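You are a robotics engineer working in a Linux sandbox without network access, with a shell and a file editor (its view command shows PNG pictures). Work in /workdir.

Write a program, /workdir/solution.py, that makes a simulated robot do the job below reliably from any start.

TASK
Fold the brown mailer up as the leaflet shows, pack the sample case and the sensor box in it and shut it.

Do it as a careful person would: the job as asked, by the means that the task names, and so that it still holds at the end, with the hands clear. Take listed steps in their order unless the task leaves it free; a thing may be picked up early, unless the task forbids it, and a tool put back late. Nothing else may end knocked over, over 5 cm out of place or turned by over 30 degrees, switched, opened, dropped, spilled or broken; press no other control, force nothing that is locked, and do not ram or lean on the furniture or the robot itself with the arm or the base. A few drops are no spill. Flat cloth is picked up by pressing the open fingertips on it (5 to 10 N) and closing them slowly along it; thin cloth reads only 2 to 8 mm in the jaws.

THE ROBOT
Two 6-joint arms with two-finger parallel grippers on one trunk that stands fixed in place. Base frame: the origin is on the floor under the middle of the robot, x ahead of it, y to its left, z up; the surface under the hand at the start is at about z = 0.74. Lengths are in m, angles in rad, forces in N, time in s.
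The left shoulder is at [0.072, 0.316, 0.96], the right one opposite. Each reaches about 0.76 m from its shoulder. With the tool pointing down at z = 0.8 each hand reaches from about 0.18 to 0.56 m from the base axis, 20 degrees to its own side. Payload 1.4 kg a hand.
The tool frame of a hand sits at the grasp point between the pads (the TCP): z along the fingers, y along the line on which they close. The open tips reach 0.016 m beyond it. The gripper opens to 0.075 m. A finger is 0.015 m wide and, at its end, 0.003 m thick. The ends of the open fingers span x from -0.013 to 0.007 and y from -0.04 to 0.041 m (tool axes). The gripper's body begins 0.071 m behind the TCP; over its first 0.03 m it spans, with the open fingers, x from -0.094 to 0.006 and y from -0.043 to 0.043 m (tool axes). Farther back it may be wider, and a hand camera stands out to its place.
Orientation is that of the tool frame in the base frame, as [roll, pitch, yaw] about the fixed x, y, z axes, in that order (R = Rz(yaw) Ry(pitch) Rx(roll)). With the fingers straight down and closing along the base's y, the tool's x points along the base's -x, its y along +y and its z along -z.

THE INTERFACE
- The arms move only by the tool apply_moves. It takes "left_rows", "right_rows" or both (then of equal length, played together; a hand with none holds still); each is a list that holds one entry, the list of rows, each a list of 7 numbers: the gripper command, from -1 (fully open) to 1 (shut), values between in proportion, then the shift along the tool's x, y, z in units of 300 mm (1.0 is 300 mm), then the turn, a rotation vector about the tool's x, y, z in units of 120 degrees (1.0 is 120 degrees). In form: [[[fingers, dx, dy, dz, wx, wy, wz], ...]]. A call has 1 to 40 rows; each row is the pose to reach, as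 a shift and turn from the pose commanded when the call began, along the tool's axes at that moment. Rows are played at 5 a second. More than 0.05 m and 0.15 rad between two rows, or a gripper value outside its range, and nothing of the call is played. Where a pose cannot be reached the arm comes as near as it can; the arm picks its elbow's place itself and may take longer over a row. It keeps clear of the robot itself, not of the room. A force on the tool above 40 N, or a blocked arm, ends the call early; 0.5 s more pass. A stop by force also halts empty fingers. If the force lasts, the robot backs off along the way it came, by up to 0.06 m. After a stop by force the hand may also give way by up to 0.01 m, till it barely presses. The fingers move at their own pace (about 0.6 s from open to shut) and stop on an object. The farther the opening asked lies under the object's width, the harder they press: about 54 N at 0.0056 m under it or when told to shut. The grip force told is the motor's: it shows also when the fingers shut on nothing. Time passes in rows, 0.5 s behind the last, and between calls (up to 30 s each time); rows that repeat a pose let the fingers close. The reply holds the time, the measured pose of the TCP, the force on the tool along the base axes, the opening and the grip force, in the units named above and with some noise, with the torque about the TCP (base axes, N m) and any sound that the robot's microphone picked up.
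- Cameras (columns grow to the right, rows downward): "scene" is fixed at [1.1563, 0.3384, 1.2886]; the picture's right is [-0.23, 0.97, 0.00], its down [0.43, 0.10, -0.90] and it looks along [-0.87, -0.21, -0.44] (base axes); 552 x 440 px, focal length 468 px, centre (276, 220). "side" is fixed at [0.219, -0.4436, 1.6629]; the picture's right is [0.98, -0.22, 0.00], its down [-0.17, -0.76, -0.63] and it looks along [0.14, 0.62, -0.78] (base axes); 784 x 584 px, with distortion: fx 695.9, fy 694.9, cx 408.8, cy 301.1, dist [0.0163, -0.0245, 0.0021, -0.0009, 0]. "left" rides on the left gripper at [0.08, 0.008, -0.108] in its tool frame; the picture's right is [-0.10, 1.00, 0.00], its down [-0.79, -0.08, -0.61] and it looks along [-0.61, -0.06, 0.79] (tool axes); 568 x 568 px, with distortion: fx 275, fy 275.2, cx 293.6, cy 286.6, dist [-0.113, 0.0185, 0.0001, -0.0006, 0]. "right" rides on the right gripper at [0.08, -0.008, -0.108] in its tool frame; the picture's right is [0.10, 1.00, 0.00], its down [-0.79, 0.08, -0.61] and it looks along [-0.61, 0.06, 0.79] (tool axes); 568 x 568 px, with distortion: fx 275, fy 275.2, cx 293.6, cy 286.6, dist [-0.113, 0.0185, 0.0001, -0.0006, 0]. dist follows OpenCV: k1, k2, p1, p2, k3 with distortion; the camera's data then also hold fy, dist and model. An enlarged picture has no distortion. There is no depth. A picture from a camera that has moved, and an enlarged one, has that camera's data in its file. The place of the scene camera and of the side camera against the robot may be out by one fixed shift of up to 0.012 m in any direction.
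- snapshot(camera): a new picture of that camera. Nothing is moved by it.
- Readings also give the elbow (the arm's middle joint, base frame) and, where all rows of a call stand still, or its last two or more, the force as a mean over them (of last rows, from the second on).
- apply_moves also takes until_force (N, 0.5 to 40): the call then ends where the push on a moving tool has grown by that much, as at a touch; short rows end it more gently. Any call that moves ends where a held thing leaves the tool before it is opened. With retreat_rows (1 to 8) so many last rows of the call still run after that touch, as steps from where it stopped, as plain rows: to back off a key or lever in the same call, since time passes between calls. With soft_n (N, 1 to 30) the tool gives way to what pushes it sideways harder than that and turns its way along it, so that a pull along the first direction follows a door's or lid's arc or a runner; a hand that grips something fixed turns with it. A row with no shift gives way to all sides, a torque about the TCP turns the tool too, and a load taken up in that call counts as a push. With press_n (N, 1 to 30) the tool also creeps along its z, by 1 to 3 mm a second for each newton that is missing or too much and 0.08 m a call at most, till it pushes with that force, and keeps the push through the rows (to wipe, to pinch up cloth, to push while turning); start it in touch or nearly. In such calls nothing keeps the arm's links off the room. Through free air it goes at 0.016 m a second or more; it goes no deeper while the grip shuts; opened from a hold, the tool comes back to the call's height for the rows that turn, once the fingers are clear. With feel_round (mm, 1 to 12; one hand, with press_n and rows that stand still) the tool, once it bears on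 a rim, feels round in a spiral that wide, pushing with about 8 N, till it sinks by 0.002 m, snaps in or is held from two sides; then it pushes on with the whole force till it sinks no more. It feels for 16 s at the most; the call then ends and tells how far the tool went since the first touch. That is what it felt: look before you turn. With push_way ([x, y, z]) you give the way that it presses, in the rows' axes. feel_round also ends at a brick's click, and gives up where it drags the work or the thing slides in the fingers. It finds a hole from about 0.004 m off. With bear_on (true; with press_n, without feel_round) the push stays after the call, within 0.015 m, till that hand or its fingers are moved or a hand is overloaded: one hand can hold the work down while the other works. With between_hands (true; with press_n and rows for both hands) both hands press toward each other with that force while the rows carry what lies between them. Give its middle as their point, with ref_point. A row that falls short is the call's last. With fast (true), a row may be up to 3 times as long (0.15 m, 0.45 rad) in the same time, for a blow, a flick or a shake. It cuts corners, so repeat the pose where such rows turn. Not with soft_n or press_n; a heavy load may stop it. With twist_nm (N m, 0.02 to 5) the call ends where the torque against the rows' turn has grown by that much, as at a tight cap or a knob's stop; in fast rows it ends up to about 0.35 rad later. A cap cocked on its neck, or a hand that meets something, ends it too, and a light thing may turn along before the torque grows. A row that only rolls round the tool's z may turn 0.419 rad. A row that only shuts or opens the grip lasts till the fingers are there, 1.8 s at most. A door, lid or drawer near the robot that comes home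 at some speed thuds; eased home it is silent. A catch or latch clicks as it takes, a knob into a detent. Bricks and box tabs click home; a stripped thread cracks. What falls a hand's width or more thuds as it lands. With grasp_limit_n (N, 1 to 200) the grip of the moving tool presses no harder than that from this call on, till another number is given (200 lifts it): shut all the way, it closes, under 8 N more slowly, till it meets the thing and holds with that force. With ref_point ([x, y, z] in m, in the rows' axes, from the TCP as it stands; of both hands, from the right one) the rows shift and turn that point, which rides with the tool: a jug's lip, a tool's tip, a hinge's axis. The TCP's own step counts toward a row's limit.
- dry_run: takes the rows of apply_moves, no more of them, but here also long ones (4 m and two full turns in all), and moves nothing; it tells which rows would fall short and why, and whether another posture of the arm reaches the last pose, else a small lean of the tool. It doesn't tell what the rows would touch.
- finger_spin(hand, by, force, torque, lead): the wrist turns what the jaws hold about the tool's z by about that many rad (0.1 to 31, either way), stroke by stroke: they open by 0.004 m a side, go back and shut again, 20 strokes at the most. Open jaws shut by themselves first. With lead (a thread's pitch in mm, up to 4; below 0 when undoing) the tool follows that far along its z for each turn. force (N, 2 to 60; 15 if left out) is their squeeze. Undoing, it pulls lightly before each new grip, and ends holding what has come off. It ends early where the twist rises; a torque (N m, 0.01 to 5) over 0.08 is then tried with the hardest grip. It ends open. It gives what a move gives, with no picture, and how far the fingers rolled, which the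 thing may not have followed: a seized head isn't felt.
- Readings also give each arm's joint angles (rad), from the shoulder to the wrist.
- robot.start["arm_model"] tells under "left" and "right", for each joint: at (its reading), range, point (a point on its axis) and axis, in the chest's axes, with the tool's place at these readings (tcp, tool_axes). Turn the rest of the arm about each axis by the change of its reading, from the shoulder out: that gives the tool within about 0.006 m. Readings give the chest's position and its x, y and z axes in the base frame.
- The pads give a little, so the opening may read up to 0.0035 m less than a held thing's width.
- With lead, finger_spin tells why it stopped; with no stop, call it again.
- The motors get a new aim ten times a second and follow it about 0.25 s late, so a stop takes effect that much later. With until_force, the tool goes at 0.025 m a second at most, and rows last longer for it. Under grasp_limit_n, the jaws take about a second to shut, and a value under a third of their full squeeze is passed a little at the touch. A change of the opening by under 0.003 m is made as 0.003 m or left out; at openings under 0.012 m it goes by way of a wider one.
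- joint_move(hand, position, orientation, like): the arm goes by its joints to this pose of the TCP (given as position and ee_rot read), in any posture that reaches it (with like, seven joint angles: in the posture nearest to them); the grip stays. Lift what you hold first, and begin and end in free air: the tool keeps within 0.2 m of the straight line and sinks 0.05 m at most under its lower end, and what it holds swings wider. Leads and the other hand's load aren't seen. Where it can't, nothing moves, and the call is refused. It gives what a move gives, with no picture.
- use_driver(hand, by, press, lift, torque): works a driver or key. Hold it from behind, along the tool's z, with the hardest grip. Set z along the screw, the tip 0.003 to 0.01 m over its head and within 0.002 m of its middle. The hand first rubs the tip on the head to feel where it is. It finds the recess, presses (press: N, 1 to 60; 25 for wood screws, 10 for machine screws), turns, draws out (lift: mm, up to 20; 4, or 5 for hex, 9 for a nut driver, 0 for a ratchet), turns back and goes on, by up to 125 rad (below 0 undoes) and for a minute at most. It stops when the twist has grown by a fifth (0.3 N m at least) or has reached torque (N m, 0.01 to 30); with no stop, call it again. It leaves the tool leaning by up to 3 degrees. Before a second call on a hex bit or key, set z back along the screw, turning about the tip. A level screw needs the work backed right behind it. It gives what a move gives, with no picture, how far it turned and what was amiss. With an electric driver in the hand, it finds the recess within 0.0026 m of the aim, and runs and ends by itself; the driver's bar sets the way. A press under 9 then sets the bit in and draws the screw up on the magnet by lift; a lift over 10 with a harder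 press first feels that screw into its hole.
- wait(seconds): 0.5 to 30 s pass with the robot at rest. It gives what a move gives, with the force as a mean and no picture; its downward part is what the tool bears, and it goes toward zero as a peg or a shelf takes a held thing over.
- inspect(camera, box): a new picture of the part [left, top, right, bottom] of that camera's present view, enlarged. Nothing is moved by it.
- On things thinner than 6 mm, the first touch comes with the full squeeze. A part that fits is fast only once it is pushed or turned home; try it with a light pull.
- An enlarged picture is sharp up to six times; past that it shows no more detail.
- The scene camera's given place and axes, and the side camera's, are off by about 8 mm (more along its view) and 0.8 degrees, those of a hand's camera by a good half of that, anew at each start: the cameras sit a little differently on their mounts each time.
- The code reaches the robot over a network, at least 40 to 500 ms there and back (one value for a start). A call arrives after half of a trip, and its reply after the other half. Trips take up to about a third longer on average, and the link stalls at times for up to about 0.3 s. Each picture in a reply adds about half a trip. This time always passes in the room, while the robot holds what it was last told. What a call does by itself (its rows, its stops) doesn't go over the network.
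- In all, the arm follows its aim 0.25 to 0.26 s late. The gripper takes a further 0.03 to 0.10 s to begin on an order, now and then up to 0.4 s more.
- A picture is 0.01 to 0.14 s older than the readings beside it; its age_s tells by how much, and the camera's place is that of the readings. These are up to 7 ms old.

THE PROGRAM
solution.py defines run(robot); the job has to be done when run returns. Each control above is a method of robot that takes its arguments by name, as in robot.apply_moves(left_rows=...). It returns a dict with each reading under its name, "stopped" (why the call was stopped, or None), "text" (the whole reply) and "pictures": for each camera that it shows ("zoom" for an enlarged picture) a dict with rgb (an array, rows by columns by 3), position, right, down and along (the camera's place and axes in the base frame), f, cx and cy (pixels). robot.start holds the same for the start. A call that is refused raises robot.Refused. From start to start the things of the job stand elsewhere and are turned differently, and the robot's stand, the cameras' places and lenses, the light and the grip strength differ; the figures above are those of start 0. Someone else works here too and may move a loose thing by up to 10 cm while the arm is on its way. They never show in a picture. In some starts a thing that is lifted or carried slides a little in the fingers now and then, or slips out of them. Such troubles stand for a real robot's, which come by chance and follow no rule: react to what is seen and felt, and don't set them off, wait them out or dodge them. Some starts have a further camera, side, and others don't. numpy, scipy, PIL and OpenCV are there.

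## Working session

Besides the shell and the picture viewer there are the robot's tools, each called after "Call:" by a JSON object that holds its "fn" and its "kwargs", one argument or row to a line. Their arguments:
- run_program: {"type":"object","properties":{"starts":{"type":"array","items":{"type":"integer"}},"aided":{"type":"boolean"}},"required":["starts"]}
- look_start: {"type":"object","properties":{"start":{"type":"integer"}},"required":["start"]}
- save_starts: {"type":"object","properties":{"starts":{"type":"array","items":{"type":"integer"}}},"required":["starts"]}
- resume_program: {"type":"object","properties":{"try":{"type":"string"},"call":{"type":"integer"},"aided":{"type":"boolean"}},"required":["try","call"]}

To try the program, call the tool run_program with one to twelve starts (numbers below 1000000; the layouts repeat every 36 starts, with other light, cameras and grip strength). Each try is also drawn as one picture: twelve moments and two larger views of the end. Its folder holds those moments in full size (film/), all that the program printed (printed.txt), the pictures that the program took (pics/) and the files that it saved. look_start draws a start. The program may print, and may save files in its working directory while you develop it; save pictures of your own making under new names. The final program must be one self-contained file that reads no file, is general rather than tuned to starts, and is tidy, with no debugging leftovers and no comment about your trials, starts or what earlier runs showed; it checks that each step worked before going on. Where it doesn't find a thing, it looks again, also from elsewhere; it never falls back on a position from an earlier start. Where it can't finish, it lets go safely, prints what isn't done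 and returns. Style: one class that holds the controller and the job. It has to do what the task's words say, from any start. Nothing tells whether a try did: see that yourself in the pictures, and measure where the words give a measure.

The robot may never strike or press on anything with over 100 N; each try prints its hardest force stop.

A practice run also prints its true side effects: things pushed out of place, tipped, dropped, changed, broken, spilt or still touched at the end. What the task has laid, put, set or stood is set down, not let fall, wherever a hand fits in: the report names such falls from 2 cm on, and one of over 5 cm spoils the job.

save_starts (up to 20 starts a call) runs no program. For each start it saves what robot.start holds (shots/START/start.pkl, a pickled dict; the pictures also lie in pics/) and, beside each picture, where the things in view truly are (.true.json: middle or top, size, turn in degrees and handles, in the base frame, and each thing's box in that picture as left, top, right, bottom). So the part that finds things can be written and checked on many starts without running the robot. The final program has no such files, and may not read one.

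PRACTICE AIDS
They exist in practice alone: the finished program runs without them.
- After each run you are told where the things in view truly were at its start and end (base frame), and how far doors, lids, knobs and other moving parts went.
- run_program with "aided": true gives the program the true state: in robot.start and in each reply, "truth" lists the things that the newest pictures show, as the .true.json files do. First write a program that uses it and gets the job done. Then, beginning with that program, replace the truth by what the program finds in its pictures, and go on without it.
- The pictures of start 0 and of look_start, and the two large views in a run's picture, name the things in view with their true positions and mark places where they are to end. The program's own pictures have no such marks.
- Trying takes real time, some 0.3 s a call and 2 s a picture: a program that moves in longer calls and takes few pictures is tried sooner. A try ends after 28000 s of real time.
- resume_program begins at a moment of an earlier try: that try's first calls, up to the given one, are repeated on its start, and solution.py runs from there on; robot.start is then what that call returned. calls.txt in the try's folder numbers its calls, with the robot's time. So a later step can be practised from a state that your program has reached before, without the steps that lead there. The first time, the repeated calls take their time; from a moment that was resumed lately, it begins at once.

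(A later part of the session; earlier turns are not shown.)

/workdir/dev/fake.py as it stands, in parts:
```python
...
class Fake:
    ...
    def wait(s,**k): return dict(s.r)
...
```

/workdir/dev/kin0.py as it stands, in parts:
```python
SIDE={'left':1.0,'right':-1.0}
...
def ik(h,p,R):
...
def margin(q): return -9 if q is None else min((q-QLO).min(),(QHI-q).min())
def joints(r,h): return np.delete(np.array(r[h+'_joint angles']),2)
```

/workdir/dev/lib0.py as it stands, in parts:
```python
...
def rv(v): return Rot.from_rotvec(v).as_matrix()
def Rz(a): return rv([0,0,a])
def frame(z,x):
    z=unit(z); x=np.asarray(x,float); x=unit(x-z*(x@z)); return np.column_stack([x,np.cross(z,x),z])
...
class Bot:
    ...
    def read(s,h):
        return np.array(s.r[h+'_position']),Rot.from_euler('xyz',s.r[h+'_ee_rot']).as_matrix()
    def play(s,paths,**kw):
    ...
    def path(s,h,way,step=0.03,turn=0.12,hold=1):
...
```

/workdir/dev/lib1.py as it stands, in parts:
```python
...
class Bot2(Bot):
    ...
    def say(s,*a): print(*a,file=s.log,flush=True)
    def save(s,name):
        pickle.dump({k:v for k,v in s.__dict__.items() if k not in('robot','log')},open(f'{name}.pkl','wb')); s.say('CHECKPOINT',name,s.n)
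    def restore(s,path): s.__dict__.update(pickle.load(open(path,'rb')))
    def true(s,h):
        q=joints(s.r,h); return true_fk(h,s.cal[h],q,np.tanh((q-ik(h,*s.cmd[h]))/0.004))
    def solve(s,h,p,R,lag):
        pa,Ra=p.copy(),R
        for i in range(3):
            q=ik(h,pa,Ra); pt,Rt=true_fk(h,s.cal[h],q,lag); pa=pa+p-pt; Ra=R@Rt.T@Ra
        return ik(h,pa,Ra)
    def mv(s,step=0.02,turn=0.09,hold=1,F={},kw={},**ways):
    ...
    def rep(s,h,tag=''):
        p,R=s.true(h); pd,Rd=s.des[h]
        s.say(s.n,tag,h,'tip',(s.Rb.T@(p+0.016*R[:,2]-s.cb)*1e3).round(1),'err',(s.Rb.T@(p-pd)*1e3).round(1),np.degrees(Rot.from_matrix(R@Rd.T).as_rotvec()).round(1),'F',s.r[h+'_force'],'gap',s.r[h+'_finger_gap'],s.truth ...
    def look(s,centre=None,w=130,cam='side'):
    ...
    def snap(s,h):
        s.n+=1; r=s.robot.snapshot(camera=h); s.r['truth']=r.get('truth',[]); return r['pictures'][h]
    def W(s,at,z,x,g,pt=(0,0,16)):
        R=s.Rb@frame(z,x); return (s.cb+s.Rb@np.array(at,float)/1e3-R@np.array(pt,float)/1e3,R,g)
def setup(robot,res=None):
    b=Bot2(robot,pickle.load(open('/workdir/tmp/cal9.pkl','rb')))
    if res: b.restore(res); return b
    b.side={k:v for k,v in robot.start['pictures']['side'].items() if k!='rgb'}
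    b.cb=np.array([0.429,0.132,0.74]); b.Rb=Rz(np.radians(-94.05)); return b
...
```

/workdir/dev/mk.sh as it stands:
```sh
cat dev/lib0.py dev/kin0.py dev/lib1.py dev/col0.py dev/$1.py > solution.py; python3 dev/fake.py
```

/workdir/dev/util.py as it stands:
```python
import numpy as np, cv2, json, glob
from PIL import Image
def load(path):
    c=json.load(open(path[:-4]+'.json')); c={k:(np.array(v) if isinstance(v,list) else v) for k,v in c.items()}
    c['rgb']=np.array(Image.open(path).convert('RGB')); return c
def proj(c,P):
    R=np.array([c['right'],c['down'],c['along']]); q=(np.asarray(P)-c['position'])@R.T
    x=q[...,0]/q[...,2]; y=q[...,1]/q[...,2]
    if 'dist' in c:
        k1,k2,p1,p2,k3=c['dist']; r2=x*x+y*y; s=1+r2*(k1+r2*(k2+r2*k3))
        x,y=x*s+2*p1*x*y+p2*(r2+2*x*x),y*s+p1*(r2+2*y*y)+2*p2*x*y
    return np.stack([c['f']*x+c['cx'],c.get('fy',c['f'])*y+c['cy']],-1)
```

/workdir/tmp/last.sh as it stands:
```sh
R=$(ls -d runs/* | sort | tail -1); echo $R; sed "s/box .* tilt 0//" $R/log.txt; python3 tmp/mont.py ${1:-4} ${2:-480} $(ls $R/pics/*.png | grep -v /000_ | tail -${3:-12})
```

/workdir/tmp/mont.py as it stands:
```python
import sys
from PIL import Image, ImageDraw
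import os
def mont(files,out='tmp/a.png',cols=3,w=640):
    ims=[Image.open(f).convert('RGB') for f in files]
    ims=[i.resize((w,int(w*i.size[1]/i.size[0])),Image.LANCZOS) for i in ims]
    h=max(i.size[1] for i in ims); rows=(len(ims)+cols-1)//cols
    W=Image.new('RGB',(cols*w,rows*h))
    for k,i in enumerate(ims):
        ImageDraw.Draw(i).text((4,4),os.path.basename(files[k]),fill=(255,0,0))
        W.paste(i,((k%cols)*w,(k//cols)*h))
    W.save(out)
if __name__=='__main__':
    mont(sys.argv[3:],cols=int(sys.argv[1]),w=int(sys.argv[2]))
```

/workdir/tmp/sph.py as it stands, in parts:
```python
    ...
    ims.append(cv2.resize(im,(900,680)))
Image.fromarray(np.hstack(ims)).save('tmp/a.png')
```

```bash
cd /workdir; sh tmp/last.sh 3 500 9
```

```text
runs/014_start9
CHECKPOINT c2 7
--- 4 15 1 6 0.008
11  right tip [125.7 -90.3  -0.2] err [-3.8  2.5  1.2] [ 0.3 -0.7 -0.2] F [-5.2, -10.2, 3.5] gap 0.0749  
12 15 right tip [125.  -90.5   6. ] err [-2.8  2.4  1.2] [ 1.2 -0.4 -0. ] F [-5.9, -13.8, 2.8] gap 0.0749  rfe=15
13 rel right tip [134.1 -90.    5.1] err [-10.9   2.7  -4.4] [ 1.9 -1.3 -0.4] F [5.7, 7.3, -2.5] gap 0.0749  
--- 4 25 1 6 0.008
16  right tip [126.3 -93.9  -1.1] err [-3.2 -0.8  0.3] [ 0.5  0.5 -0.4] F [-4.9, -12.0, 3.7] gap 0.0749  
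CLEARANCE 17 (np.float64(0.006403212999270887), np.int64(16), np.int64(19))
17 25 right tip [121.8 -94.3  12.4] err [-4.1 -1.2  3.7] [ 0.9 -0.  -0.1] F [-7.9, -15.6, 3.6] gap 0.0749  rfe=28
18 rel right tip [127.5 -92.8  11.8] err [-14.2  -0.1  -4.3] [ 2.7 -1.2 -0.3] F [5.9, 11.0, -1.2] gap 0.0749  rfe=8
--- 4 25 0 6 0.008
21  right tip [124.7 -93.3  -0.7] err [-4.7 -0.2  0.7] [ 0.7  0.1 -0.2] F [-2.8, -7.0, 3.9] gap 0.0749  rfe=8
22 25 right tip [116.9 -93.4  23.8] err [-6.5 -0.4 -1. ] [ 1.4 -0.1 -0.4] F [-1.4, -6.2, -3.0] gap 0.0749  rfe=32
23 rel right tip [128.2 -89.8  33.3] err [-11.1   3.1   0.8] [ 2.7 -0.6 -0.5] F [5.0, 5.6, -0.8] gap 0.0749  rfe=12
--- 4 40 0.7 6 0.008
26  right tip [123.9 -95.1  -0.6] err [-5.4 -1.9  0.8] [ 1.1  0.6 -0.4] F [-6.6, -11.9, 2.8] gap 0.0749  rfe=12
LIMIT right [0.9097 1.3638 0.4909 1.6258 1.8006 0.9223]
LIMIT right [0.9097 1.3638 0.4909 1.6258 1.8006 0.9223]
CLEARANCE 27 (np.float64(0.0012240726629133489), np.int64(16), np.int64(19))
   > right hand out of reach, approached as far as the arm can: row 6 (row 6: the arm would meet the other arm; short by 0.003 m and 0.07 rad)
27 40 right tip [109.5 -95.   20.6] err [-7.2 -1.9  0.6] [ 6.1 -0.6 -0.6] F [-7.9, -14.0, 4.2] gap 0.0749  rfe=52
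CLEARANCE 28 (np.float64(-0.001339047937978878), np.int64(16), np.int64(19))
28 rel right tip [123.7 -88.   23.3] err [-6.7  4.9 -8.3] [ 6.  -1.3 -0.6] F [6.6, 8.4, -1.2] gap 0.0749  rfe=23
```

```bash
cd /workdir; cat > dev/e5.py <<'E'
def run(robot):
    b=setup(robot,'/workdir/runs/014_start9/c2.pkl'); W=b.W
    xr=[0,-1,0]; dn=[0,0,-1]; Y=-93
    sy=np.sign(frame(dn,xr)[0,1]); pt=(0,37.5*sy,16); b.snap('right')
    def P(a,r,t,dz=0): a,t=np.radians([a,t]); return W([105+r*np.cos(a),Y,r*np.sin(a)-4+dz],[-np.sin(t),0,-np.cos(t)],xr,-1,pt)
    for t0,A,k,f,st in((4,35,0,6,0.008),):
        b.mv(right=[P(0,74,t0,15)]); b.mv(right=[P(0,72,t0),P(0,62,t0)],step=0.003)
        b.mv(right=[(None,)],F={'right':b.Rb@[-f,0,-2]},hold=3); b.rep('right')
        a=np.radians(A)
        b.mv(right=[P(a,62,t0-k*a) for a in np.linspace(0,A,4)[1:]],step=st,turn=0.14,F={'right':b.Rb@[-f*np.cos(a/2),0,-f*np.sin(a/2)]}); b.rep('right',A)
        b.mv(right=[P(A,85,t0-k*A)],F={'right':[0,0,0]}); b.rep('right','rel')
    for A in(45,60,75,90,105,120,135,150):
        b.mv(right=[P(0,80,25,8)]+[P(a,48,25,4) for a in range(0,A+1,15)],step=0.008); b.rep('right',A)
        b.mv(right=[P(a,48,25,4) for a in range(A,20,-15)]+[P(0,80,25,8)],step=0.015); b.rep('right','rel')
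        if A in(90,150): b.r=robot.wait(seconds=10); b.n+=1; b.rep('right','10s'); b.snap('right')
E
sh dev/mk.sh e5
```

```text
ok
```

Call:
{"fn": "resume_program", "kwargs": {
  "try": "014_start9",
  "call": 7,
  "aided": true
}}

```text
start 9: the program ran to its end; ended at 106 s after 26 calls; force stops 0; side effects: mailer is still touched; picture: runs/015_start9/film.png
truly, at the start (base frame, m): brown mailer middle [0.429, 0.132, 0.741], turned -94.0 degrees; sample case middle [0.54, 0.487, 0.749], turned -173.0 degrees; brown mailer inside top [0.433, 0.132, 0.743], turned -94.0 degrees; sensor box middle [0.63, -0.147, 0.75], turned -137.0 degrees; brown mailer left inner wall middle [0.444, 0.344, 0.741], turned to 0.0 degrees (shut 90.0, open 0.0); brown mailer left front ear middle [0.341, 0.274, 0.741], turned to -0.0 degrees (shut 90.0, open 0.0); brown mailer left wall top middle [0.441, 0.309, 0.741], turned to 0.0 degrees (shut 90.0, open 0.0); brown mailer right inner wall middle [0.414, -0.079, 0.741], turned to 0.0 degrees (shut 90.0, open 0.0); brown mailer left outer wall middle [0.439, 0.273, 0.741], turned to 0.0 degrees (shut 90.0, open 0.0); brown mailer right wall top middle [0.417, -0.044, 0.741], turned to 0.0 degrees (shut 90.0, open 0.0)
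truly, at the end (base frame, m): brown mailer middle [0.429, 0.133, 0.741], turned -94.0 degrees; sample case middle [0.54, 0.487, 0.749], turned -173.0 degrees; brown mailer inside top [0.433, 0.133, 0.743], turned -94.0 degrees; sensor box middle [0.63, -0.147, 0.75], turned -137.0 degrees; brown mailer right front ear middle [0.323, 0.021, 0.768], turned to 61.3 degrees (shut 90.0, open 0.0); brown mailer left outer wall middle [0.439, 0.274, 0.741], turned to 0.0 degrees (shut 90.0, open 0.0); brown mailer left wall top middle [0.442, 0.309, 0.741], turned to -0.0 degrees (shut 90.0, open 0.0); brown mailer right wall top middle [0.416, -0.043, 0.741], turned to -0.0 degrees (shut 90.0, open 0.0); brown mailer right outer wall middle [0.419, -0.008, 0.741], turned to -0.0 degrees (shut 90.0, open 0.0); brown mailer left back ear middle [0.536, 0.26, 0.741], turned to 0.0 degrees (shut 90.0, open 0.0); brown mailer left front ear middle [0.341, 0.274, 0.741], turned to 0.0 degrees (shut 90.0, open 0.0); brown mailer right inner wall middle [0.414, -0.079, 0.741], turned to 0.0 degrees (shut 90.0, open 0.0); brown mailer back wall middle [0.528, 0.126, 0.741], turned to 0.0 degrees (shut 90.0, open 0.0); brown mailer left inner wall middle [0.444, 0.345, 0.741], turned to -0.0 degrees (shut 90.0, open 0.0); brown mailer front wall middle [0.33, 0.14, 0.741], turned to 0.0 degrees (shut 90.0, open 0.0); brown mailer right back ear middle [0.517, -0.009, 0.742], turned to -0.0 degrees (shut 90.0, open 0.0)
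truly, parts that move: brown mailer left inner wall turns from 90 (shut) to 0 (open) degrees: 0 at the start, 0 to 0 on the way, -0 at the end; brown mailer left front ear turns from 90 (shut) to 0 (open) degrees: -0 at the start, -0 to -0 on the way, 0 at the end; brown mailer left wall top turns from 90 (shut) to 0 (open) degrees: 0 at the start, 0 to 0 on the way, -0 at the end; brown mailer right inner wall turns from 90 (shut) to 0 (open) degrees: 0 at the start, 0 to 0 on the way, 0 at the end; brown mailer left outer wall turns from 90 (shut) to 0 (open) degrees: 0 at the start, 0 to 0 on the way, 0 at the end; brown mailer right wall top turns from 90 (shut) to 0 (open) degrees: 0 at the start, 0 to 0 on the way, -0 at the end; brown mailer front wall turns from 90 (shut) to 0 (open) degrees: 0 at the start, 0 to 0 on the way, 0 at the end; brown mailer back wall turns from 90 (shut) to 0 (open) degrees: -0 at the start, -0 to -0 on the way, 0 at the end
```

```bash
cd /workdir; sh tmp/last.sh 3 500 9 | sed 's/err.*gap ......//'
```

```text
runs/015_start9
11  right tip [126.7 -90.7  -1.2]   
12 35 right tip [118.1 -90.7  30.3]   rfe=30
13 rel right tip [137.2 -92.4  45.2]   rfe=9
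14 45 right tip [113.7 -92.4  43.6]   rfe=40
15 rel right tip [153.4 -95.5  18. ]   rfe=17
16 60 right tip [100.1 -91.7  53. ]   rfe=55
17 rel right tip [153.9 -96.   16.9]   rfe=25
18 75 right tip [ 89.2 -92.5  58.2]   rfe=67
19 rel right tip [153.5 -95.7  16.6]   rfe=32
20 90 right tip [ 76.4 -92.1  61.1]   rfe=81
21 rel right tip [152.6 -95.5  17.7]   rfe=40
22 10s right tip [153.2 -94.9  17.9]   rfe=40
24 105 right tip [ 62.7 -92.3  60.2]   rfe=98
25 rel right tip [153.7 -95.2  16.5]   rfe=49
26 120 right tip [ 51.7 -92.6  55. ]   rfe=113
27 rel right tip [153.6 -95.1  17.1]   rfe=57
28 135 right tip [ 40.8 -92.4  49.4]   rfe=130
29 rel right tip [152.4 -94.4  17.5]   rfe=61
30 150 right tip [ 32.  -91.9  40.9]   rfe=145
31 rel right tip [152.8 -96.4  17.2]   rfe=61
32 10s right tip [152.5 -95.3  17.9]   rfe=61
```

```bash
cd /workdir; cat > tmp/top.py <<'E'
import sys; sys.path.insert(0,'dev')
from util import *
import os
ims=[]; sizes=set()
for n in range(int(sys.argv[1]),int(sys.argv[2])):
    S=0.0045; X,Y=np.meshgrid(np.arange(1.05,-0.05,-S),np.arange(0.72,-0.62,-S),indexing='ij'); P=np.stack([X,Y,0*X+0.74],-1)
    out=np.zeros(X.shape+(3,),'u1')
    for cam in('scene','side'):
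        f=f'shots/{n}/pics/000_{cam}.png'
        if not os.path.exists(f): continue
        c=load(f); uv=proj(c,P).astype('f4'); im=cv2.remap(c['rgb'],uv[...,0],uv[...,1],cv2.INTER_LINEAR)
        ok=(uv[...,0]>0)&(uv[...,1]>0)&(uv[...,0]<c['rgb'].shape[1]-1)&(uv[...,1]<c['rgb'].shape[0]-1)&((P-c['position'])@c['along']>0.1); out[ok]=im[ok]
    for f in glob.glob(f'shots/{n}/pics/*.true.json'):
        for t in json.load(open(f))['things']:
            if t['name'] in('brown mailer','sample case','sensor box'): sizes.add((t['name'],tuple(t['size']),t['foot_top_z'][0]))
    px=lambda x,y:(int((0.72-y)/S),int((1.05-x)/S))
    for y in(0.3,-0.3): cv2.circle(out,px(0.06,y),4,(255,0,0),-1)
    cv2.drawMarker(out,px(0.4,0),(0,255,0),cv2.MARKER_CROSS,10); cv2.putText(out,str(n),(3,16),0,0.6,(255,255,0),2); ims.append(out)
Image.fromarray(np.vstack([np.hstack(ims[i:i+6]) for i in range(0,len(ims),6)])).save('tmp/a.png'); print(sizes)
E
python3 tmp/top.py 0 36
```

```text
{('brown mailer', (0.216, 0.133, 0.003), 0.74), ('sample case', (0.12, 0.056, 0.019), 0.74), ('sensor box', (0.1, 0.045, 0.02), 0.74)}
```

View /workdir/tmp/a.png

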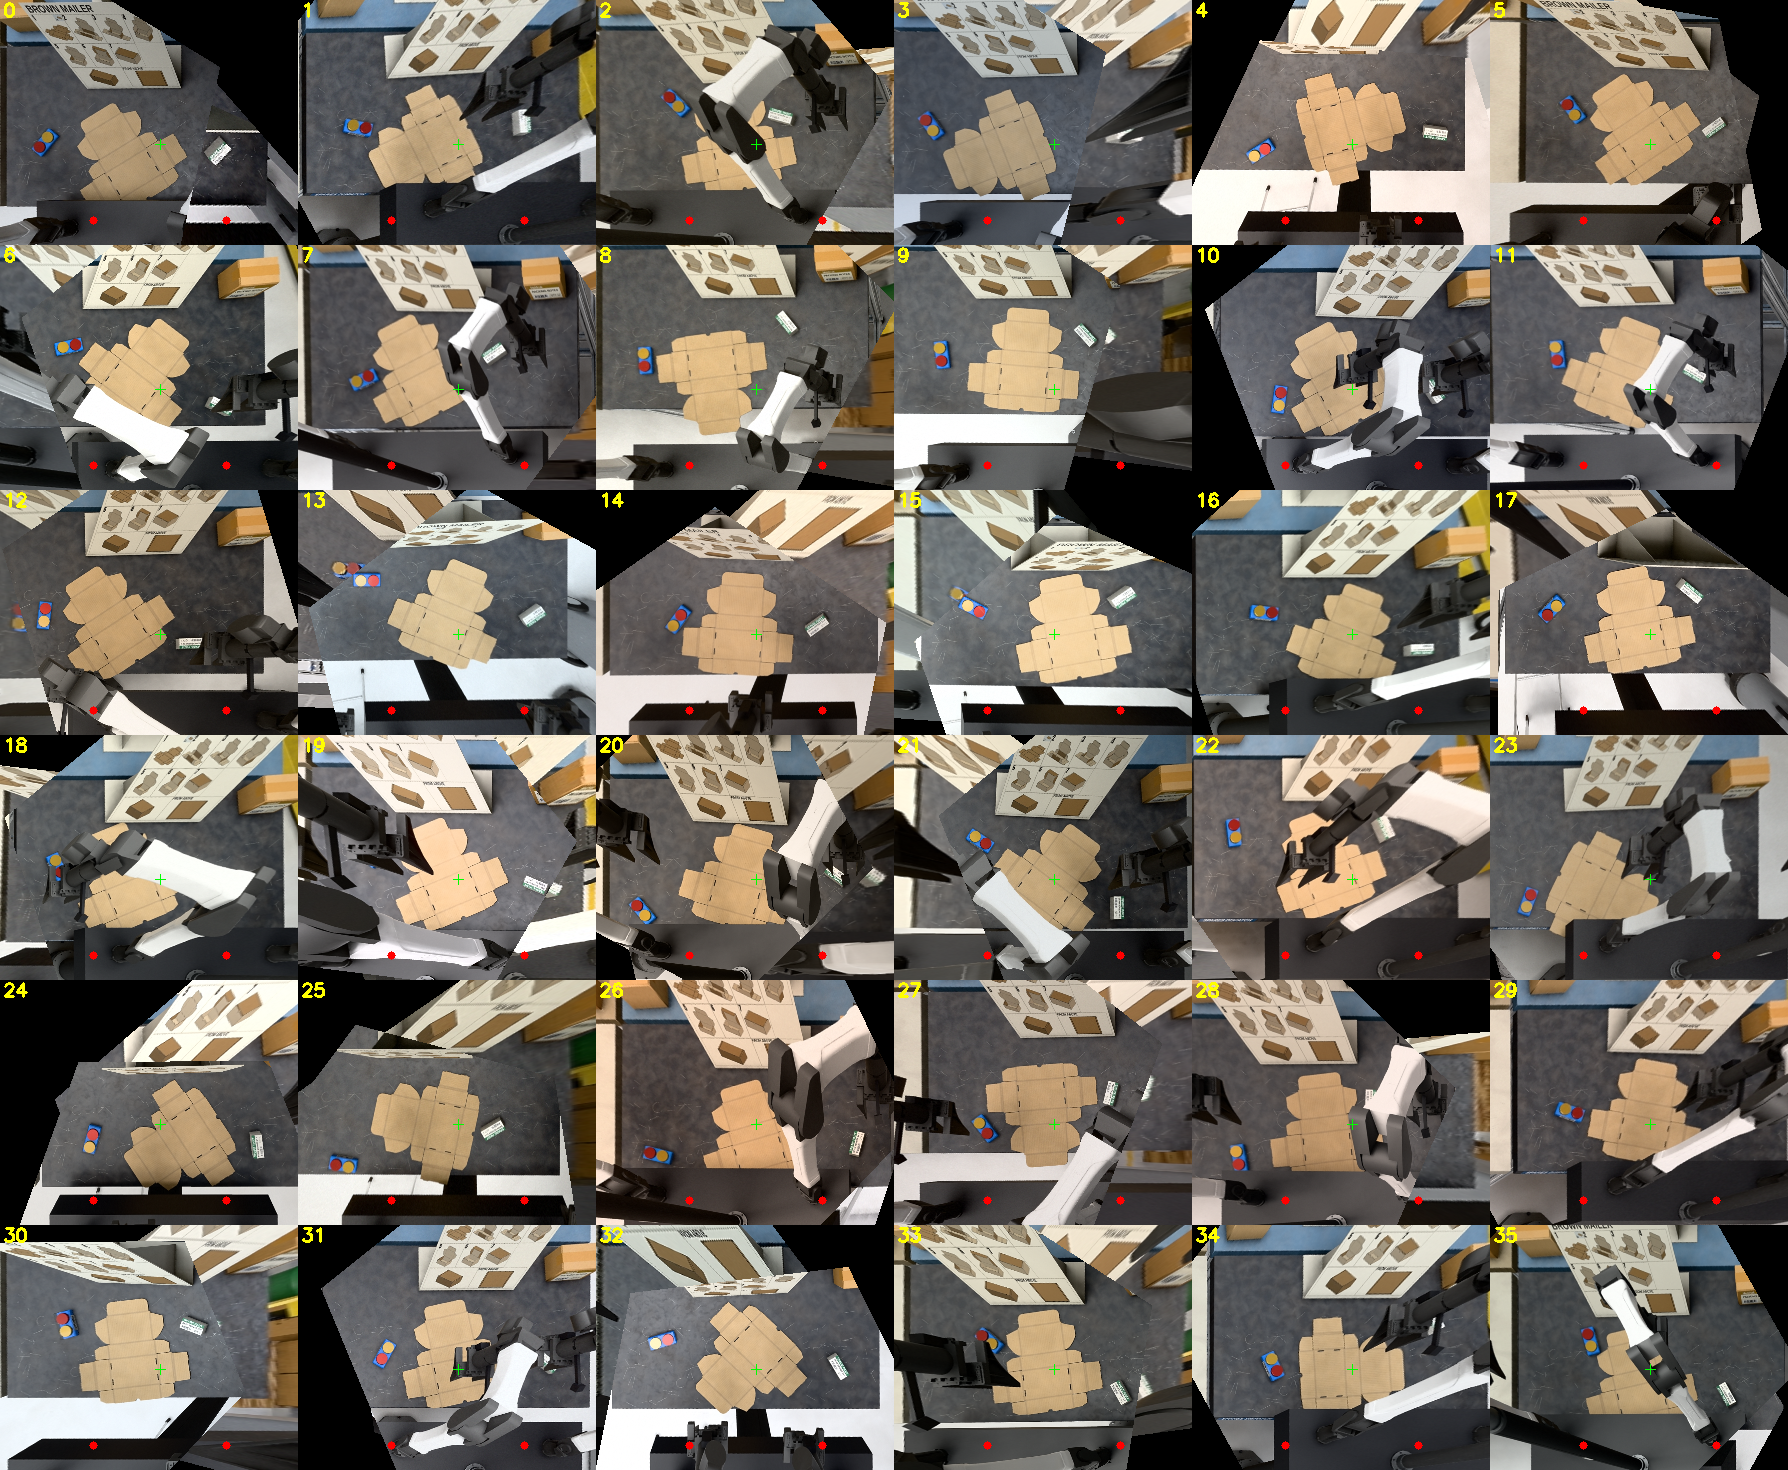

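```bash
cd /workdir; cat > dev/lib2.py <<'E'
def _panels():
    P={'base':(None,[0,0],[0,1],[(-108.3,-66.5),(108.3,-66.5),(108.3,66.5),(-108.3,66.5)]),
       'fw':('base',[0,-66.5],[0,-1],[(-105,-130),(105,-130),(105,-66.5),(-105,-66.5)]),
       'bw':('base',[0,66.5],[0,1],[(-105,66.5),(105,66.5),(105,131.4),(-105,131.4)]),
       'lid':('bw',[0,131.4],[0,1],[(-97,131.4),(97,131.4),(97,261.3),(-97,261.3)]),
       'flap':('lid',[0,261.3],[0,1],[(-92.3,261.3),(92.3,261.3),(92.3,305),(78,319.5),(-78,319.5),(-92.3,305)])}
    ear=[(105,69),(163,69.5),(167,73.5),(167,112),(141.5,126),(105,127.5)]
    for n,s in(('r',1),('l',-1)):
        m=lambda poly,t=1:[(x*s,y*t) for x,y in poly][::s*t]
        P[n+'fe']=('fw',[105*s,0],[s,0],m(ear,-1)); P[n+'be']=('bw',[105*s,0],[s,0],m(ear))
        P[n+'ow']=('base',[108.3*s,0],[s,0],m([(108.3,-67.3),(173.2,-67.3),(173.2,67.3),(108.3,67.3)]))
        P[n+'wt']=(n+'ow',[173.2*s,0],[s,0],m([(173.2,-63.3),(180,-63.3),(180,63.3),(173.2,63.3)]))
        P[n+'iw']=(n+'wt',[180*s,0],[s,0],m([(180,-63.3),(242,-60.3),(242,60.3),(180,63.3)]))
        P[n+'lw']=('lid',[97*s,0],[s,0],m([(97,133),(108,135),(117,139.5),(135,160),(152.5,188),(152.5,234.5),(97,253.5)]))
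    return P
PANELS=_panels()
def place(name,ang):
    par,o,u,_=PANELS[name]
    if par is None: return np.eye(3),np.zeros(3)
    R,t=place(par,ang); o=np.r_[o,1.5]; r=rv(np.radians(ang.get(name,0))*np.cross(np.r_[u,0],[0,0,1]))
    return R@r,t+R@(o-r@o)
def on(name,ang,p): R,t=place(name,ang); return R@np.array(p,float)+t
def hand_points(gap):
    pts=[]
    for z in list(np.arange(16,-52,-4.))+[-52,-65]:
        x0=np.interp(-z,[-16,28,44,52],[-6,-47,-70,-96]); t=np.interp(-z,[-16,12,52],[2.5,7.5,25])
        for x in np.linspace(x0,6,max(3,int((6-x0)/12)+2)): pts+=[[x,s*(gap/2+d),z] for s in(1,-1) for d in(0,t)]
    pts+=[[x,y,z] for x in np.linspace(-97,5,8) for y in np.linspace(-43,43,7) for z in(-65,-88)]
    pts+=[[-44+28.5*np.cos(a),28.5*np.sin(a),z] for a in np.arange(0,6.28,0.52) for z in np.arange(-95,-200,-15)]
    pts+=[[x,0,-124] for x in range(0,70,10)]+[[84+x,y,-123+z] for x in(-16,16) for y in(-18,18) for z in(-16,16)]
    return np.array(pts)
def gaps(P,ang):
    out={'table':P[:,2].min()}
    for n,(_,_,_,poly) in PANELS.items():
        R,t=place(n,ang); q=(P-t)@R; a=np.array(poly,float); e=np.roll(a,-1,0)-a; nn=np.c_[e[:,1],-e[:,0]]/np.linalg.norm(e,axis=1)[:,None]
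        out[n]=np.maximum((q[:,:2]@nn.T-(a*nn).sum(1)).max(1),abs(q[:,2]-1.5)-1.5).min()
    return out
HAND={1:'right',-1:'left'}; LET={1:'r',-1:'l'}; UP=np.array([0,0,1.])
def lean(x,ox=0,oy=0):
    """tool axes for fingers leaning toward +x by ox and +y by oy degrees"""
    return frame(-np.array([np.tan(np.radians(ox)),np.tan(np.radians(oy)),1]),x)
class Bot3(Bot2):
    def sync(s,r=None):
        for t in (r or s.r).get('truth',[]):
            if t['name']=='brown mailer': s.cb=np.r_[t['centre'][:2],0.7365]; s.Rb=Rz(np.radians(t['yaw'])); s.tilt=t['tilt']
            elif 'now' in t:
                n=t['name'].replace('brown mailer ',''); n={'lid':'lid'}.get(n) or ('flap' if 'flap' in n else ''.join(w[0] for w in n.split())); s.ang[n]=t['now']
    def state(s): return f"box {(s.cb[:2]*1e3).round()} {np.degrees(np.arctan2(s.Rb[1,0],s.Rb[0,0])):.1f}"+(f' tilt {s.tilt}' if s.tilt else '')+' '+' '.join(f'{n}={a:.0f}' for n,a in s.ang.items() if abs(a)>0.5 and abs(a-s.told.get(n,0))>1.5 or abs(a-s.told.get(n,0))>3)
    def rep(s,h=None,tag=''):
        s.sync(); txt=''
        if h:
            p,R=s.true(h); pd,Rd=s.des[h]; txt=f"{h[0]} err {(s.Rb.T@(p-pd)*1e3).round().astype(int)} gap {s.r[h+'_finger_gap']*1e3:.0f}"
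        st=s.state(); box,rest=st.split(' ',1)[0],st
        s.say(s.n,tag,txt,st); s.told=dict(s.ang)
    def P(s,at,R,gap,pt=(0,0,16)):
        Rw=s.Rb@R; return (s.cb+s.Rb@np.array(at,float)/1e3-Rw@np.array(pt,float)/1e3,Rw,1-2*gap/75)
    def rel(s,h,d,gap=None):
        p,R=s.des[h]; return (p+s.Rb@np.array(d,float)/1e3,R,s.grip[h] if gap is None else 1-2*gap/75)
    def go(s,h,way,F=None,**k):
        if s.check:
            for w in s.path0(h,way):
                g=gaps(((hand_points(37.5*(1-w[2]))/1e3@w[1].T+w[0])-s.cb)@s.Rb*1e3,s.ang); bad={n:round(d) for n,d in g.items() if d<2 and n not in s.check}
                if bad: s.say('TOUCH',s.n+1,bad); break
        return s.mv(**{h:way},F={} if F is None else {h:s.Rb@np.array(F,float)},**k)
    def path0(s,h,way):
        keep=s.cmd[h]; s.cmd[h]=s.des[h]; P=s.path(h,way,0.008,0.1,0); s.cmd[h]=keep; return P
    def see(s,centre=None,w=130,tag=''):
        c=s.side; P=s.cb+s.Rb@(np.array([0,0,.03]) if centre is None else np.array(centre)/1e3)
        q=np.array([c['right'],c['down'],c['along']])@(P-c['position']); u=np.array([c['cx'],c['cy']])+c['f']*q[:2]/q[2]
        s.n+=1; s.r['truth']=s.robot.inspect(camera='side',box=[int(u[0]-w),int(u[1]-w*0.75),int(u[0]+w),int(u[1]+w*0.75)]).get('truth',[]); s.rep(None,'see '+tag)
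    def scene(s,centre=None,w=70,tag=''):
        c=s.scn; P=s.cb+s.Rb@(np.array([0,0,.03]) if centre is None else np.array(centre)/1e3)
        q=np.array([c['right'],c['down'],c['along']])@(P-c['position']); u=np.array([c['cx'],c['cy']])+c['f']*q[:2]/q[2]
        s.n+=1; s.r['truth']=s.robot.inspect(camera='scene',box=[int(u[0]-w),int(u[1]-w*0.75),int(u[0]+w),int(u[1]+w*0.75)]).get('truth',[]); s.rep(None,'scene '+tag)
    def cam(s,h,tag=''): s.snap(h); s.rep(None,'cam '+tag)
def run(robot):
    b=Bot3(robot,pickle.load(open('/workdir/tmp/cal9.pkl','rb'))); b.check=()
    if FROM: b.restore('/workdir/runs/'+FROM+'.pkl')
    else:
        b.side,b.scn=({k:v for k,v in robot.start['pictures'][c].items() if k!='rgb'} for c in('side','scene'))
        b.cb=np.array([0.429,0.132,0.7365]); b.Rb=Rz(np.radians(-94.05)); b.ang={}; b.told={}; b.tilt=0
    if hasattr(robot,'fake'): robot.fake(b)
    for st in STAGES: b.say('==',st); eval(st); b.save(''.join(c for c in st.replace('(b','',1) if c.isalnum() or c=='-'))
E
cat > dev/fake.py <<'E'
import sys,os,pickle
src=open('/workdir/solution.py').read(); exec(src)
class Fake:
    def __init__(s,n):
        s.start=pickle.load(open(f'/workdir/shots/{n}/start.pkl','rb'))
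    def fake(s,b): s.pose=dict(b.cmd); s.r=dict(b.r); s.r['text']=''; s.r['truth']=[]; s.r['stopped']=None
    def apply_moves(s,**k):
        for h in SIDE:
            if h+'_rows' in k:
                w=k[h+'_rows'][0][-1]; p,R=s.pose[h]; p=p+R@np.array(w[1:4])*0.3; R=R@rv(np.array(w[4:])*np.radians(120)); s.pose[h]=(p,R)
                s.r[h+'_position']=list(p); s.r[h+'_ee_rot']=list(Rot.from_matrix(R).as_euler('xyz')); s.r[h+'_joint angles']=list(np.insert(ik(h,p,R),2,0)); s.r[h+'_finger_gap']=0.0375*(1-w[0])
        return dict(s.r)
    def inspect(s,**k): return {'pictures':{'zoom':None}}
    def snapshot(s,camera): return {'pictures':{camera:None}}
    def wait(s,**k): return dict(s.r)
os.makedirs('/workdir/tmp/fake',exist_ok=True); os.chdir('/workdir/tmp/fake')
try: run(Fake(9))
finally:
    out=[]
    for l in open('log.txt'):
        if l.startswith(('LIMIT','CLEAR','TOUCH','==')) and not(out and l[:8]==out[-1][:8]=='LIMIT '+l[6:8]): out.append(l.replace('np.float64','').replace('np.int64',''))
    print(''.join(out)[:2500])
E
cat > dev/mk.sh <<'E'
# usage: sh dev/mk.sh "run/checkpoint" "stage(b)" ...
F=$1; shift
cat dev/lib0.py dev/kin0.py dev/lib1.py dev/col0.py dev/lib2.py dev/st.py > solution.py
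python3 - "$F" "$@" >> solution.py <<'P'
import sys; print('FROM=%r; STAGES=%r'%(sys.argv[1],sys.argv[2:]))
P
python3 dev/fake.py
[ -n "$F" ] && python3 -c "import pickle;print('resume at call',pickle.load(open('/workdir/runs/$F.pkl','rb'))['n'])"
E
cat > dev/st.py <<'E'
NAT=[0,-1,0]
def hold(b,s,xy,x=NAT,F=20,ox=0,oy=0,z=120):
    h=HAND[s]; R=lean(x,ox,oy); xy=list(xy)
    b.go(h,[b.P(xy+[z],R,0),b.P(xy+[20],R,0)],F=[0,0,0],step=0.03); b.go(h,[b.P(xy+[4],R,0)],step=0.006,hold=0)
    b.go(h,[(None,)],F=[0,0,-F],hold=3)
def free(b,s,z=110):
    h=HAND[s]; b.go(h,[(None,)],F=[0,0,0],hold=3); b.go(h,[b.rel(h,[0,0,z])],step=0.03)
def drag(b):
    R=lean(NAT); pts={'left':[-90,20],'right':[90,20]}
    b.mv(**{h:[b.P(p+[120],R,0),b.P(p+[20],R,0)] for h,p in pts.items()},step=0.03)
    b.mv(**{h:[b.P(p+[4],R,0)] for h,p in pts.items()},step=0.006)
    b.mv(**{h:[(None,)] for h in pts},F={h:[0,0,-5] for h in pts},hold=3); b.see()
    b.cb=np.array([0.42,0.06,0.7365]); b.Rb=Rz(-np.pi/2)
    b.mv(**{h:[b.P(p+[4],R,0)] for h,p in pts.items()},step=0.006); b.rep('left'); b.rep('right')
    b.mv(**{h:[(None,)] for h in pts},F={h:[0,0,0] for h in pts},hold=3)
    b.mv(**{h:[b.rel(h,[0,0,100])] for h in pts}); b.see()
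def arcpose(b,O,u,x,gap):
    O=np.array(O,float); u=np.array(u,float); sy=np.sign(frame(-UP,x)[:,1]@u)
    def P(a,r,t,dz=0,gap=gap):
        a,t=np.radians([a,t]); return b.P(O+r*(np.cos(a)*u+np.sin(a)*UP)+dz*UP,frame(-np.cos(t)*UP-np.sin(t)*u,x),gap,(0,sy*gap/2,16))
    return P
def pry(b,s,O,u,x,r,A=35,f=6,t=5):
    h=HAND[s]; P=arcpose(b,O,u,x,75); u=np.array(u,float)
    b.go(h,[P(0,r+12,t,100),P(0,r+12,t,15)],step=0.03); b.go(h,[P(0,r+9,t,-1),P(0,r,t,-1)],step=0.003,hold=0)
    b.go(h,[(None,)],F=-f*u-2*UP,hold=3); b.rep(h,'edge'); a=np.radians(A)
    b.go(h,[P(a,r,t) for a in np.linspace(0,A,4)[1:]],step=0.008,F=-f*(np.cos(a/2)*u+np.sin(a/2)*UP)); b.rep(h,'pried')
    b.go(h,[P(A,r+25,t)],F=[0,0,0]); b.rep(h,'rel'); return P
def sweep(b,s,P,r0,r,A):
    h=HAND[s]; b.go(h,[P(15,r0+25,25),P(0,r0+15,25,6)]+[P(a,r,25,3) for a in range(0,A+1,15)],step=0.008); b.rep(h,'swept')
    b.go(h,[P(a,r,25,3) for a in range(A,59,-15)]+[P(55,r0+20,25),P(60,r0+50,10,20)],step=0.015); b.rep(h,'rel')
def front(b):
    hold(b,-1,[-70,30]); b.see()
    P=pry(b,1,[55,-66.5,0],[0,-1,0],[1,0,0],63.5); sweep(b,1,P,63.5,48,135); b.see(); b.ang.setdefault('fw',60)
def frontear(b,s):
    h=HAND[s]; n=LET[s]+'fe'; R=lean([s,0,0],25*s,-10)
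    def P(a,r=42,up=42,off=3): return b.P(on(n,{'fw':b.ang['fw'],n:a},[s*(105+r),-66.5-up,-off]),R,0)
    b.go(h,[P(-20,50,120,10),P(-20,50,42,10)],step=0.025); b.see([100*s,-60,30],80)
    b.go(h,[P(a) for a in range(0,136,15)],step=0.008); b.rep(h,'swept'); b.see([100*s,-60,30],80)
    b.go(h,[P(a) for a in range(120,44,-15)]+[P(45,50,130,5)],step=0.015); b.rep(h,'rel')
def backear(b,s):
    P=pry(b,s,[105*s,92,0],[s,0,0],NAT,62); sweep(b,s,P,62,48,135); b.see()
E
sh dev/mk.sh "" "drag(b)" "front(b)" "frontear(b,1)" "backear(b,1)"
```

```text
== drag(b)
Traceback (most recent call last):
  File "/workdir/dev/fake.py", line 17, in <module>
    try: run(Fake(9))
         ~~~^^^^^^^^^
  File "<string>", line 258, in run
  File "<string>", line 1, in <module>
  File "<string>", line 268, in drag
  File "<string>", line 117, in mv
  File "<string>", line 109, in solve
  File "<string>", line 87, in true_fk
  File "<string>", line 61, in fk
TypeError: 'NoneType' object is not subscriptable
```

```bash
cd /workdir; python3 - <<'E'
s=open('dev/st.py').read()
s=s.replace("R=lean(NAT); pts","R=lean(NAT,0,-18); pts").replace("[0.42,0.06,0.7365]","[0.385,0.04,0.7365]")
open('dev/st.py','w').write(s)
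s=open('dev/lib1.py').read()
s=s.replace("q=ik(h,pa,Ra); pt,Rt","q=ik(h,pa,Ra); assert q is not None,('unreachable',h,s.n,s.Rb.T@(p-s.cb)); pt,Rt")
open('dev/lib1.py','w').write(s)
E
sh dev/mk.sh "" "drag(b)" "front(b)" "frontear(b,1)" "backear(b,1)" 2>&1 | tail -20
```

```text
== drag(b)
== front(b)
CLEARANCE 13 ((0.0028575599492521742), (47), (69))
CLEARANCE 14 ((0.0017487725902115437), (47), (69))
CLEARANCE 15 ((0.0004634010409724047), (47), (26))
CLEARANCE 16 ((0.001562362423867189), (12), (19))
CLEARANCE 18 ((-0.0004222471936989741), (13), (19))
CLEARANCE 19 ((-0.0004222471936989741), (13), (19))
== frontear(b,1)
== backear(b,1)
CLEARANCE 31 ((-0.005330954283703454), (19), (54))
CLEARANCE 32 ((-0.005330954283703336), (19), (54))
```

```bash
cd /workdir; sed -i 's/hold(b,-1,\[-70,30\])/hold(b,-1,[-85,10],ox=-18)/' dev/st.py; sh dev/mk.sh "" "drag(b)" "front(b)" "frontear(b,1)" "backear(b,1)" 2>&1 | tail -20
```

```text
== drag(b)
== front(b)
== frontear(b,1)
== backear(b,1)
```

Call:
{"fn": "run_program", "kwargs": {
  "starts": [9],
  "aided": true
}}

```text
start 9: the program crashed; ended at 0 s after 0 calls; force stops 0; side effects: none; picture: runs/016_start9/film.png
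truly, at the start (base frame, m): brown mailer middle [0.429, 0.132, 0.741], turned -94.0 degrees; sample case middle [0.54, 0.487, 0.749], turned -173.0 degrees; brown mailer inside top [0.433, 0.132, 0.743], turned -94.0 degrees; sensor box middle [0.63, -0.147, 0.75], turned -137.0 degrees; brown mailer left inner wall middle [0.444, 0.344, 0.741], turned to 0.0 degrees (shut 90.0, open 0.0); brown mailer left front ear middle [0.341, 0.274, 0.741], turned to -0.0 degrees (shut 90.0, open 0.0); brown mailer left wall top middle [0.441, 0.309, 0.741], turned to 0.0 degrees (shut 90.0, open 0.0); brown mailer right inner wall middle [0.414, -0.079, 0.741], turned to 0.0 degrees (shut 90.0, open 0.0); brown mailer left outer wall middle [0.439, 0.273, 0.741], turned to 0.0 degrees (shut 90.0, open 0.0); brown mailer right wall top middle [0.417, -0.044, 0.741], turned to 0.0 degrees (shut 90.0, open 0.0)
truly, at the end (base frame, m): brown mailer middle [0.429, 0.132, 0.741], turned -94.0 degrees; sample case middle [0.54, 0.487, 0.749], turned -173.0 degrees; brown mailer inside top [0.433, 0.132, 0.743], turned -94.0 degrees; sensor box middle [0.63, -0.147, 0.75], turned -137.0 degrees; brown mailer left inner wall middle [0.444, 0.344, 0.741], turned to 0.0 degrees (shut 90.0, open 0.0); brown mailer left front ear middle [0.341, 0.274, 0.741], turned to -0.0 degrees (shut 90.0, open 0.0); brown mailer left wall top middle [0.441, 0.309, 0.741], turned to 0.0 degrees (shut 90.0, open 0.0); brown mailer right inner wall middle [0.414, -0.079, 0.741], turned to 0.0 degrees (shut 90.0, open 0.0); brown mailer left outer wall middle [0.439, 0.273, 0.741], turned to 0.0 degrees (shut 90.0, open 0.0); brown mailer right wall top middle [0.417, -0.044, 0.741], turned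 to 0.0 degrees (shut 90.0, open 0.0)
truly, parts that move: brown mailer left inner wall turns from 90 (shut) to 0 (open) degrees: 0 at the start, 0 to 0 on the way, 0 at the end; brown mailer left front ear turns from 90 (shut) to 0 (open) degrees: -0 at the start, -0 to -0 on the way, -0 at the end; brown mailer left wall top turns from 90 (shut) to 0 (open) degrees: 0 at the start, 0 to 0 on the way, 0 at the end; brown mailer right inner wall turns from 90 (shut) to 0 (open) degrees: 0 at the start, 0 to 0 on the way, 0 at the end; brown mailer left outer wall turns from 90 (shut) to 0 (open) degrees: 0 at the start, 0 to 0 on the way, 0 at the end; brown mailer right wall top turns from 90 (shut) to 0 (open) degrees: 0 at the start, 0 to 0 on the way, 0 at the end
Traceback (most recent call last):
  File "solution.py", line 257, in run
    if hasattr(robot,'fake'): robot.fake(b)
                              ~~~~~~~~~~^^^
TypeError: Robot.__getattr__.<locals>.call() takes 0 positional arguments but 1 was given
```

```bash
cd /workdir; sh tmp/last.sh 4 450 8
```

```text
runs/016_start9Traceback (most recent call last):
  File "/workdir/tmp/mont.py", line 14, in <module>
    mont(sys.argv[3:],cols=int(sys.argv[1]),w=int(sys.argv[2]))
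    ~~~~^^^^^^^^^^^^^^^^^^^^^^^^^^^^^^^^^^^^^^^^^^^^^^^^^^^^^^^
  File "/workdir/tmp/mont.py", line 7, in mont
    h=max(i.size[1] for i in ims); rows=(len(ims)+cols-1)//cols
ValueError: max() iterable argument is empty
```

View /workdir/tmp/a.png

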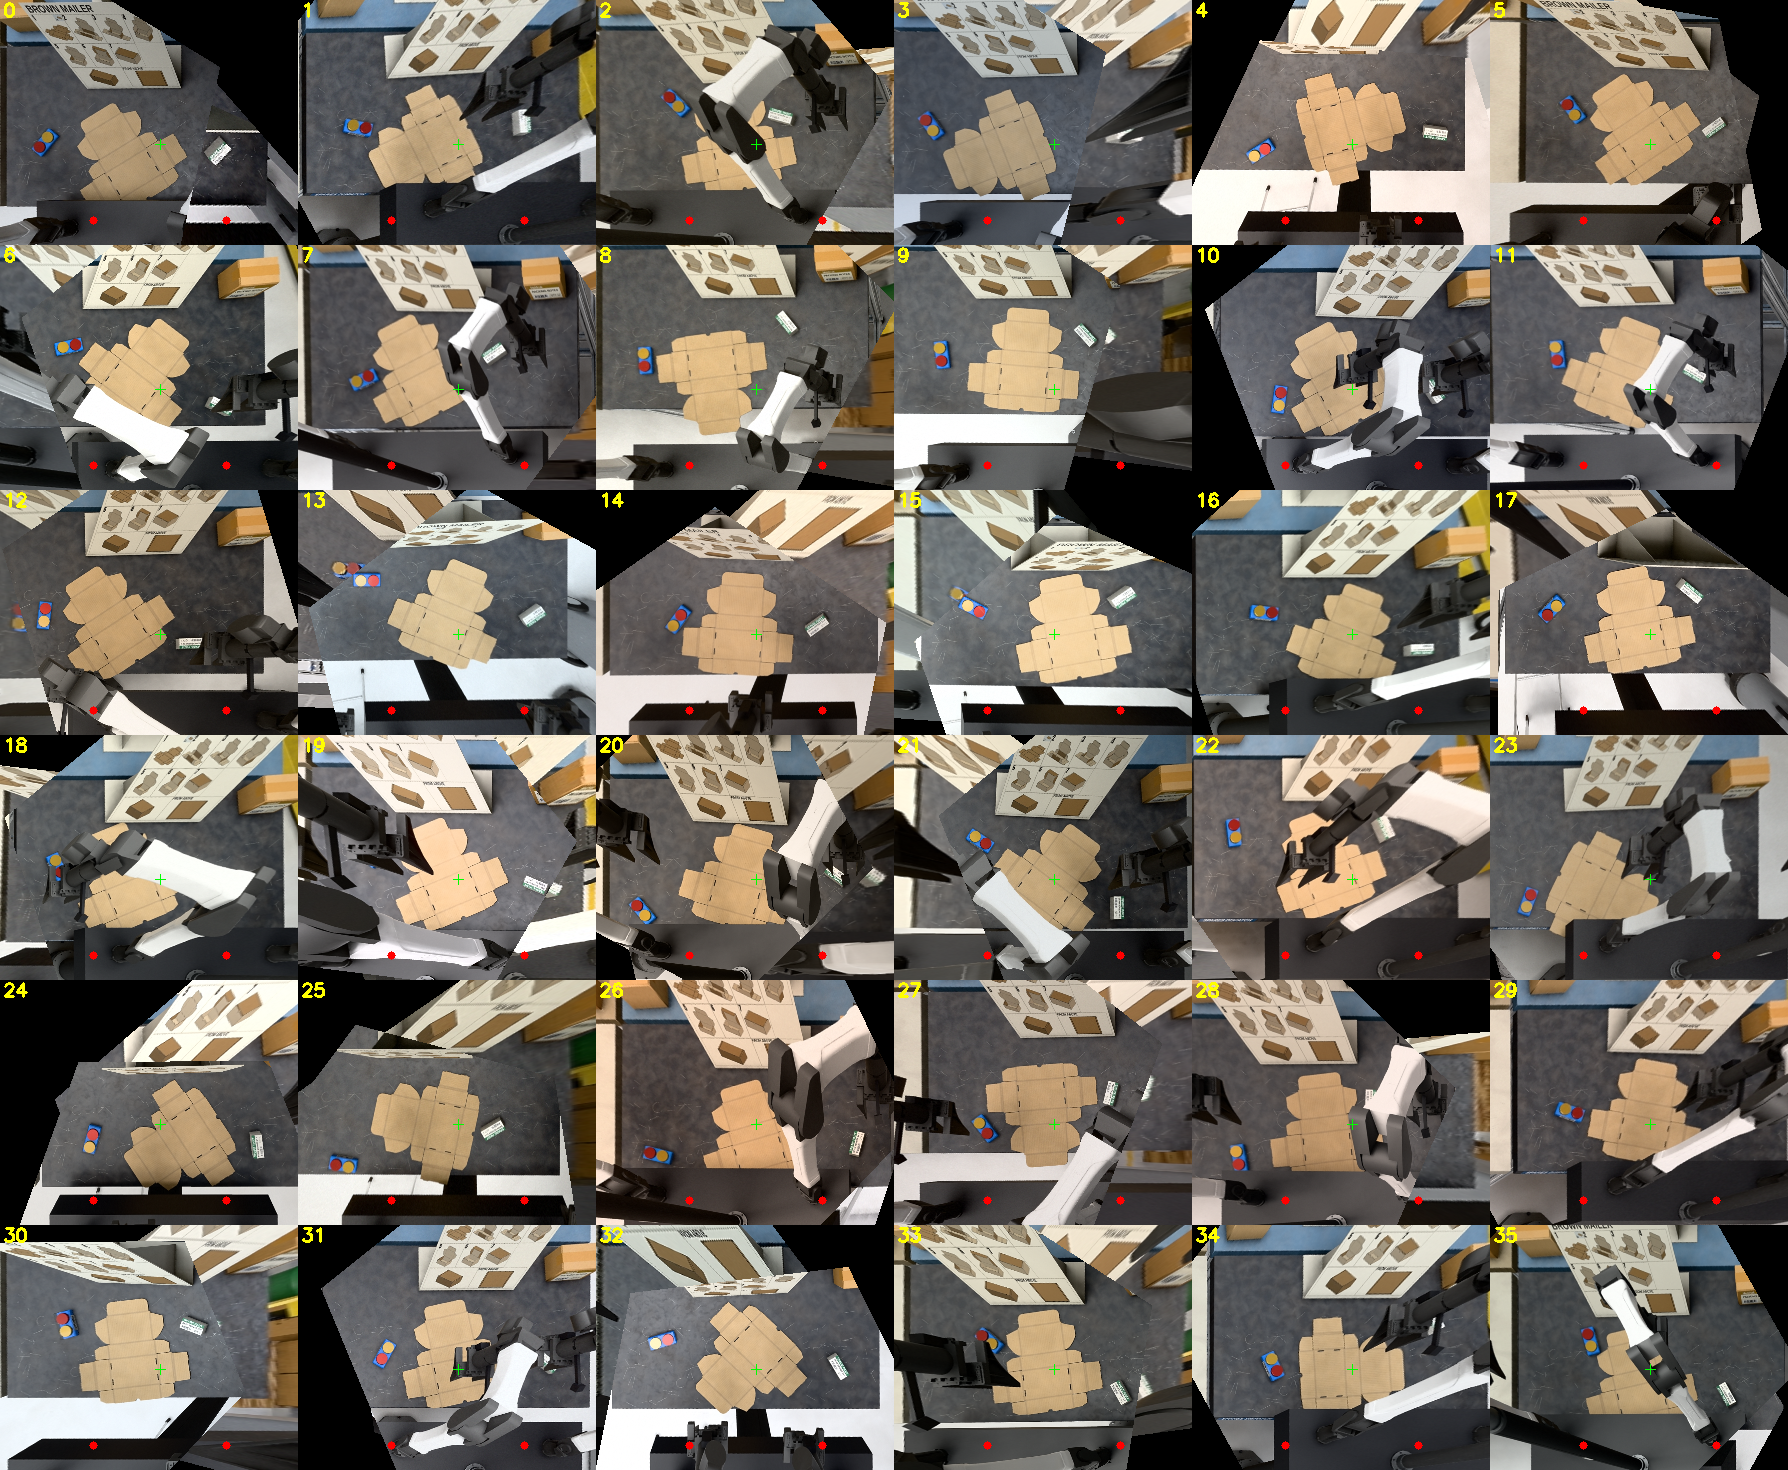

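```bash
cd /workdir; sed -i "s/if hasattr(robot,'fake')/if type(robot).__name__=='Fake'/" dev/lib2.py; sed -i '1s/^/rm -f tmp\/a.png; /' tmp/last.sh; sh dev/mk.sh "" "drag(b)" "front(b)" "frontear(b,1)" "backear(b,1)" 2>&1 | tail -20
```

```text
== drag(b)
== front(b)
== frontear(b,1)
== backear(b,1)
```

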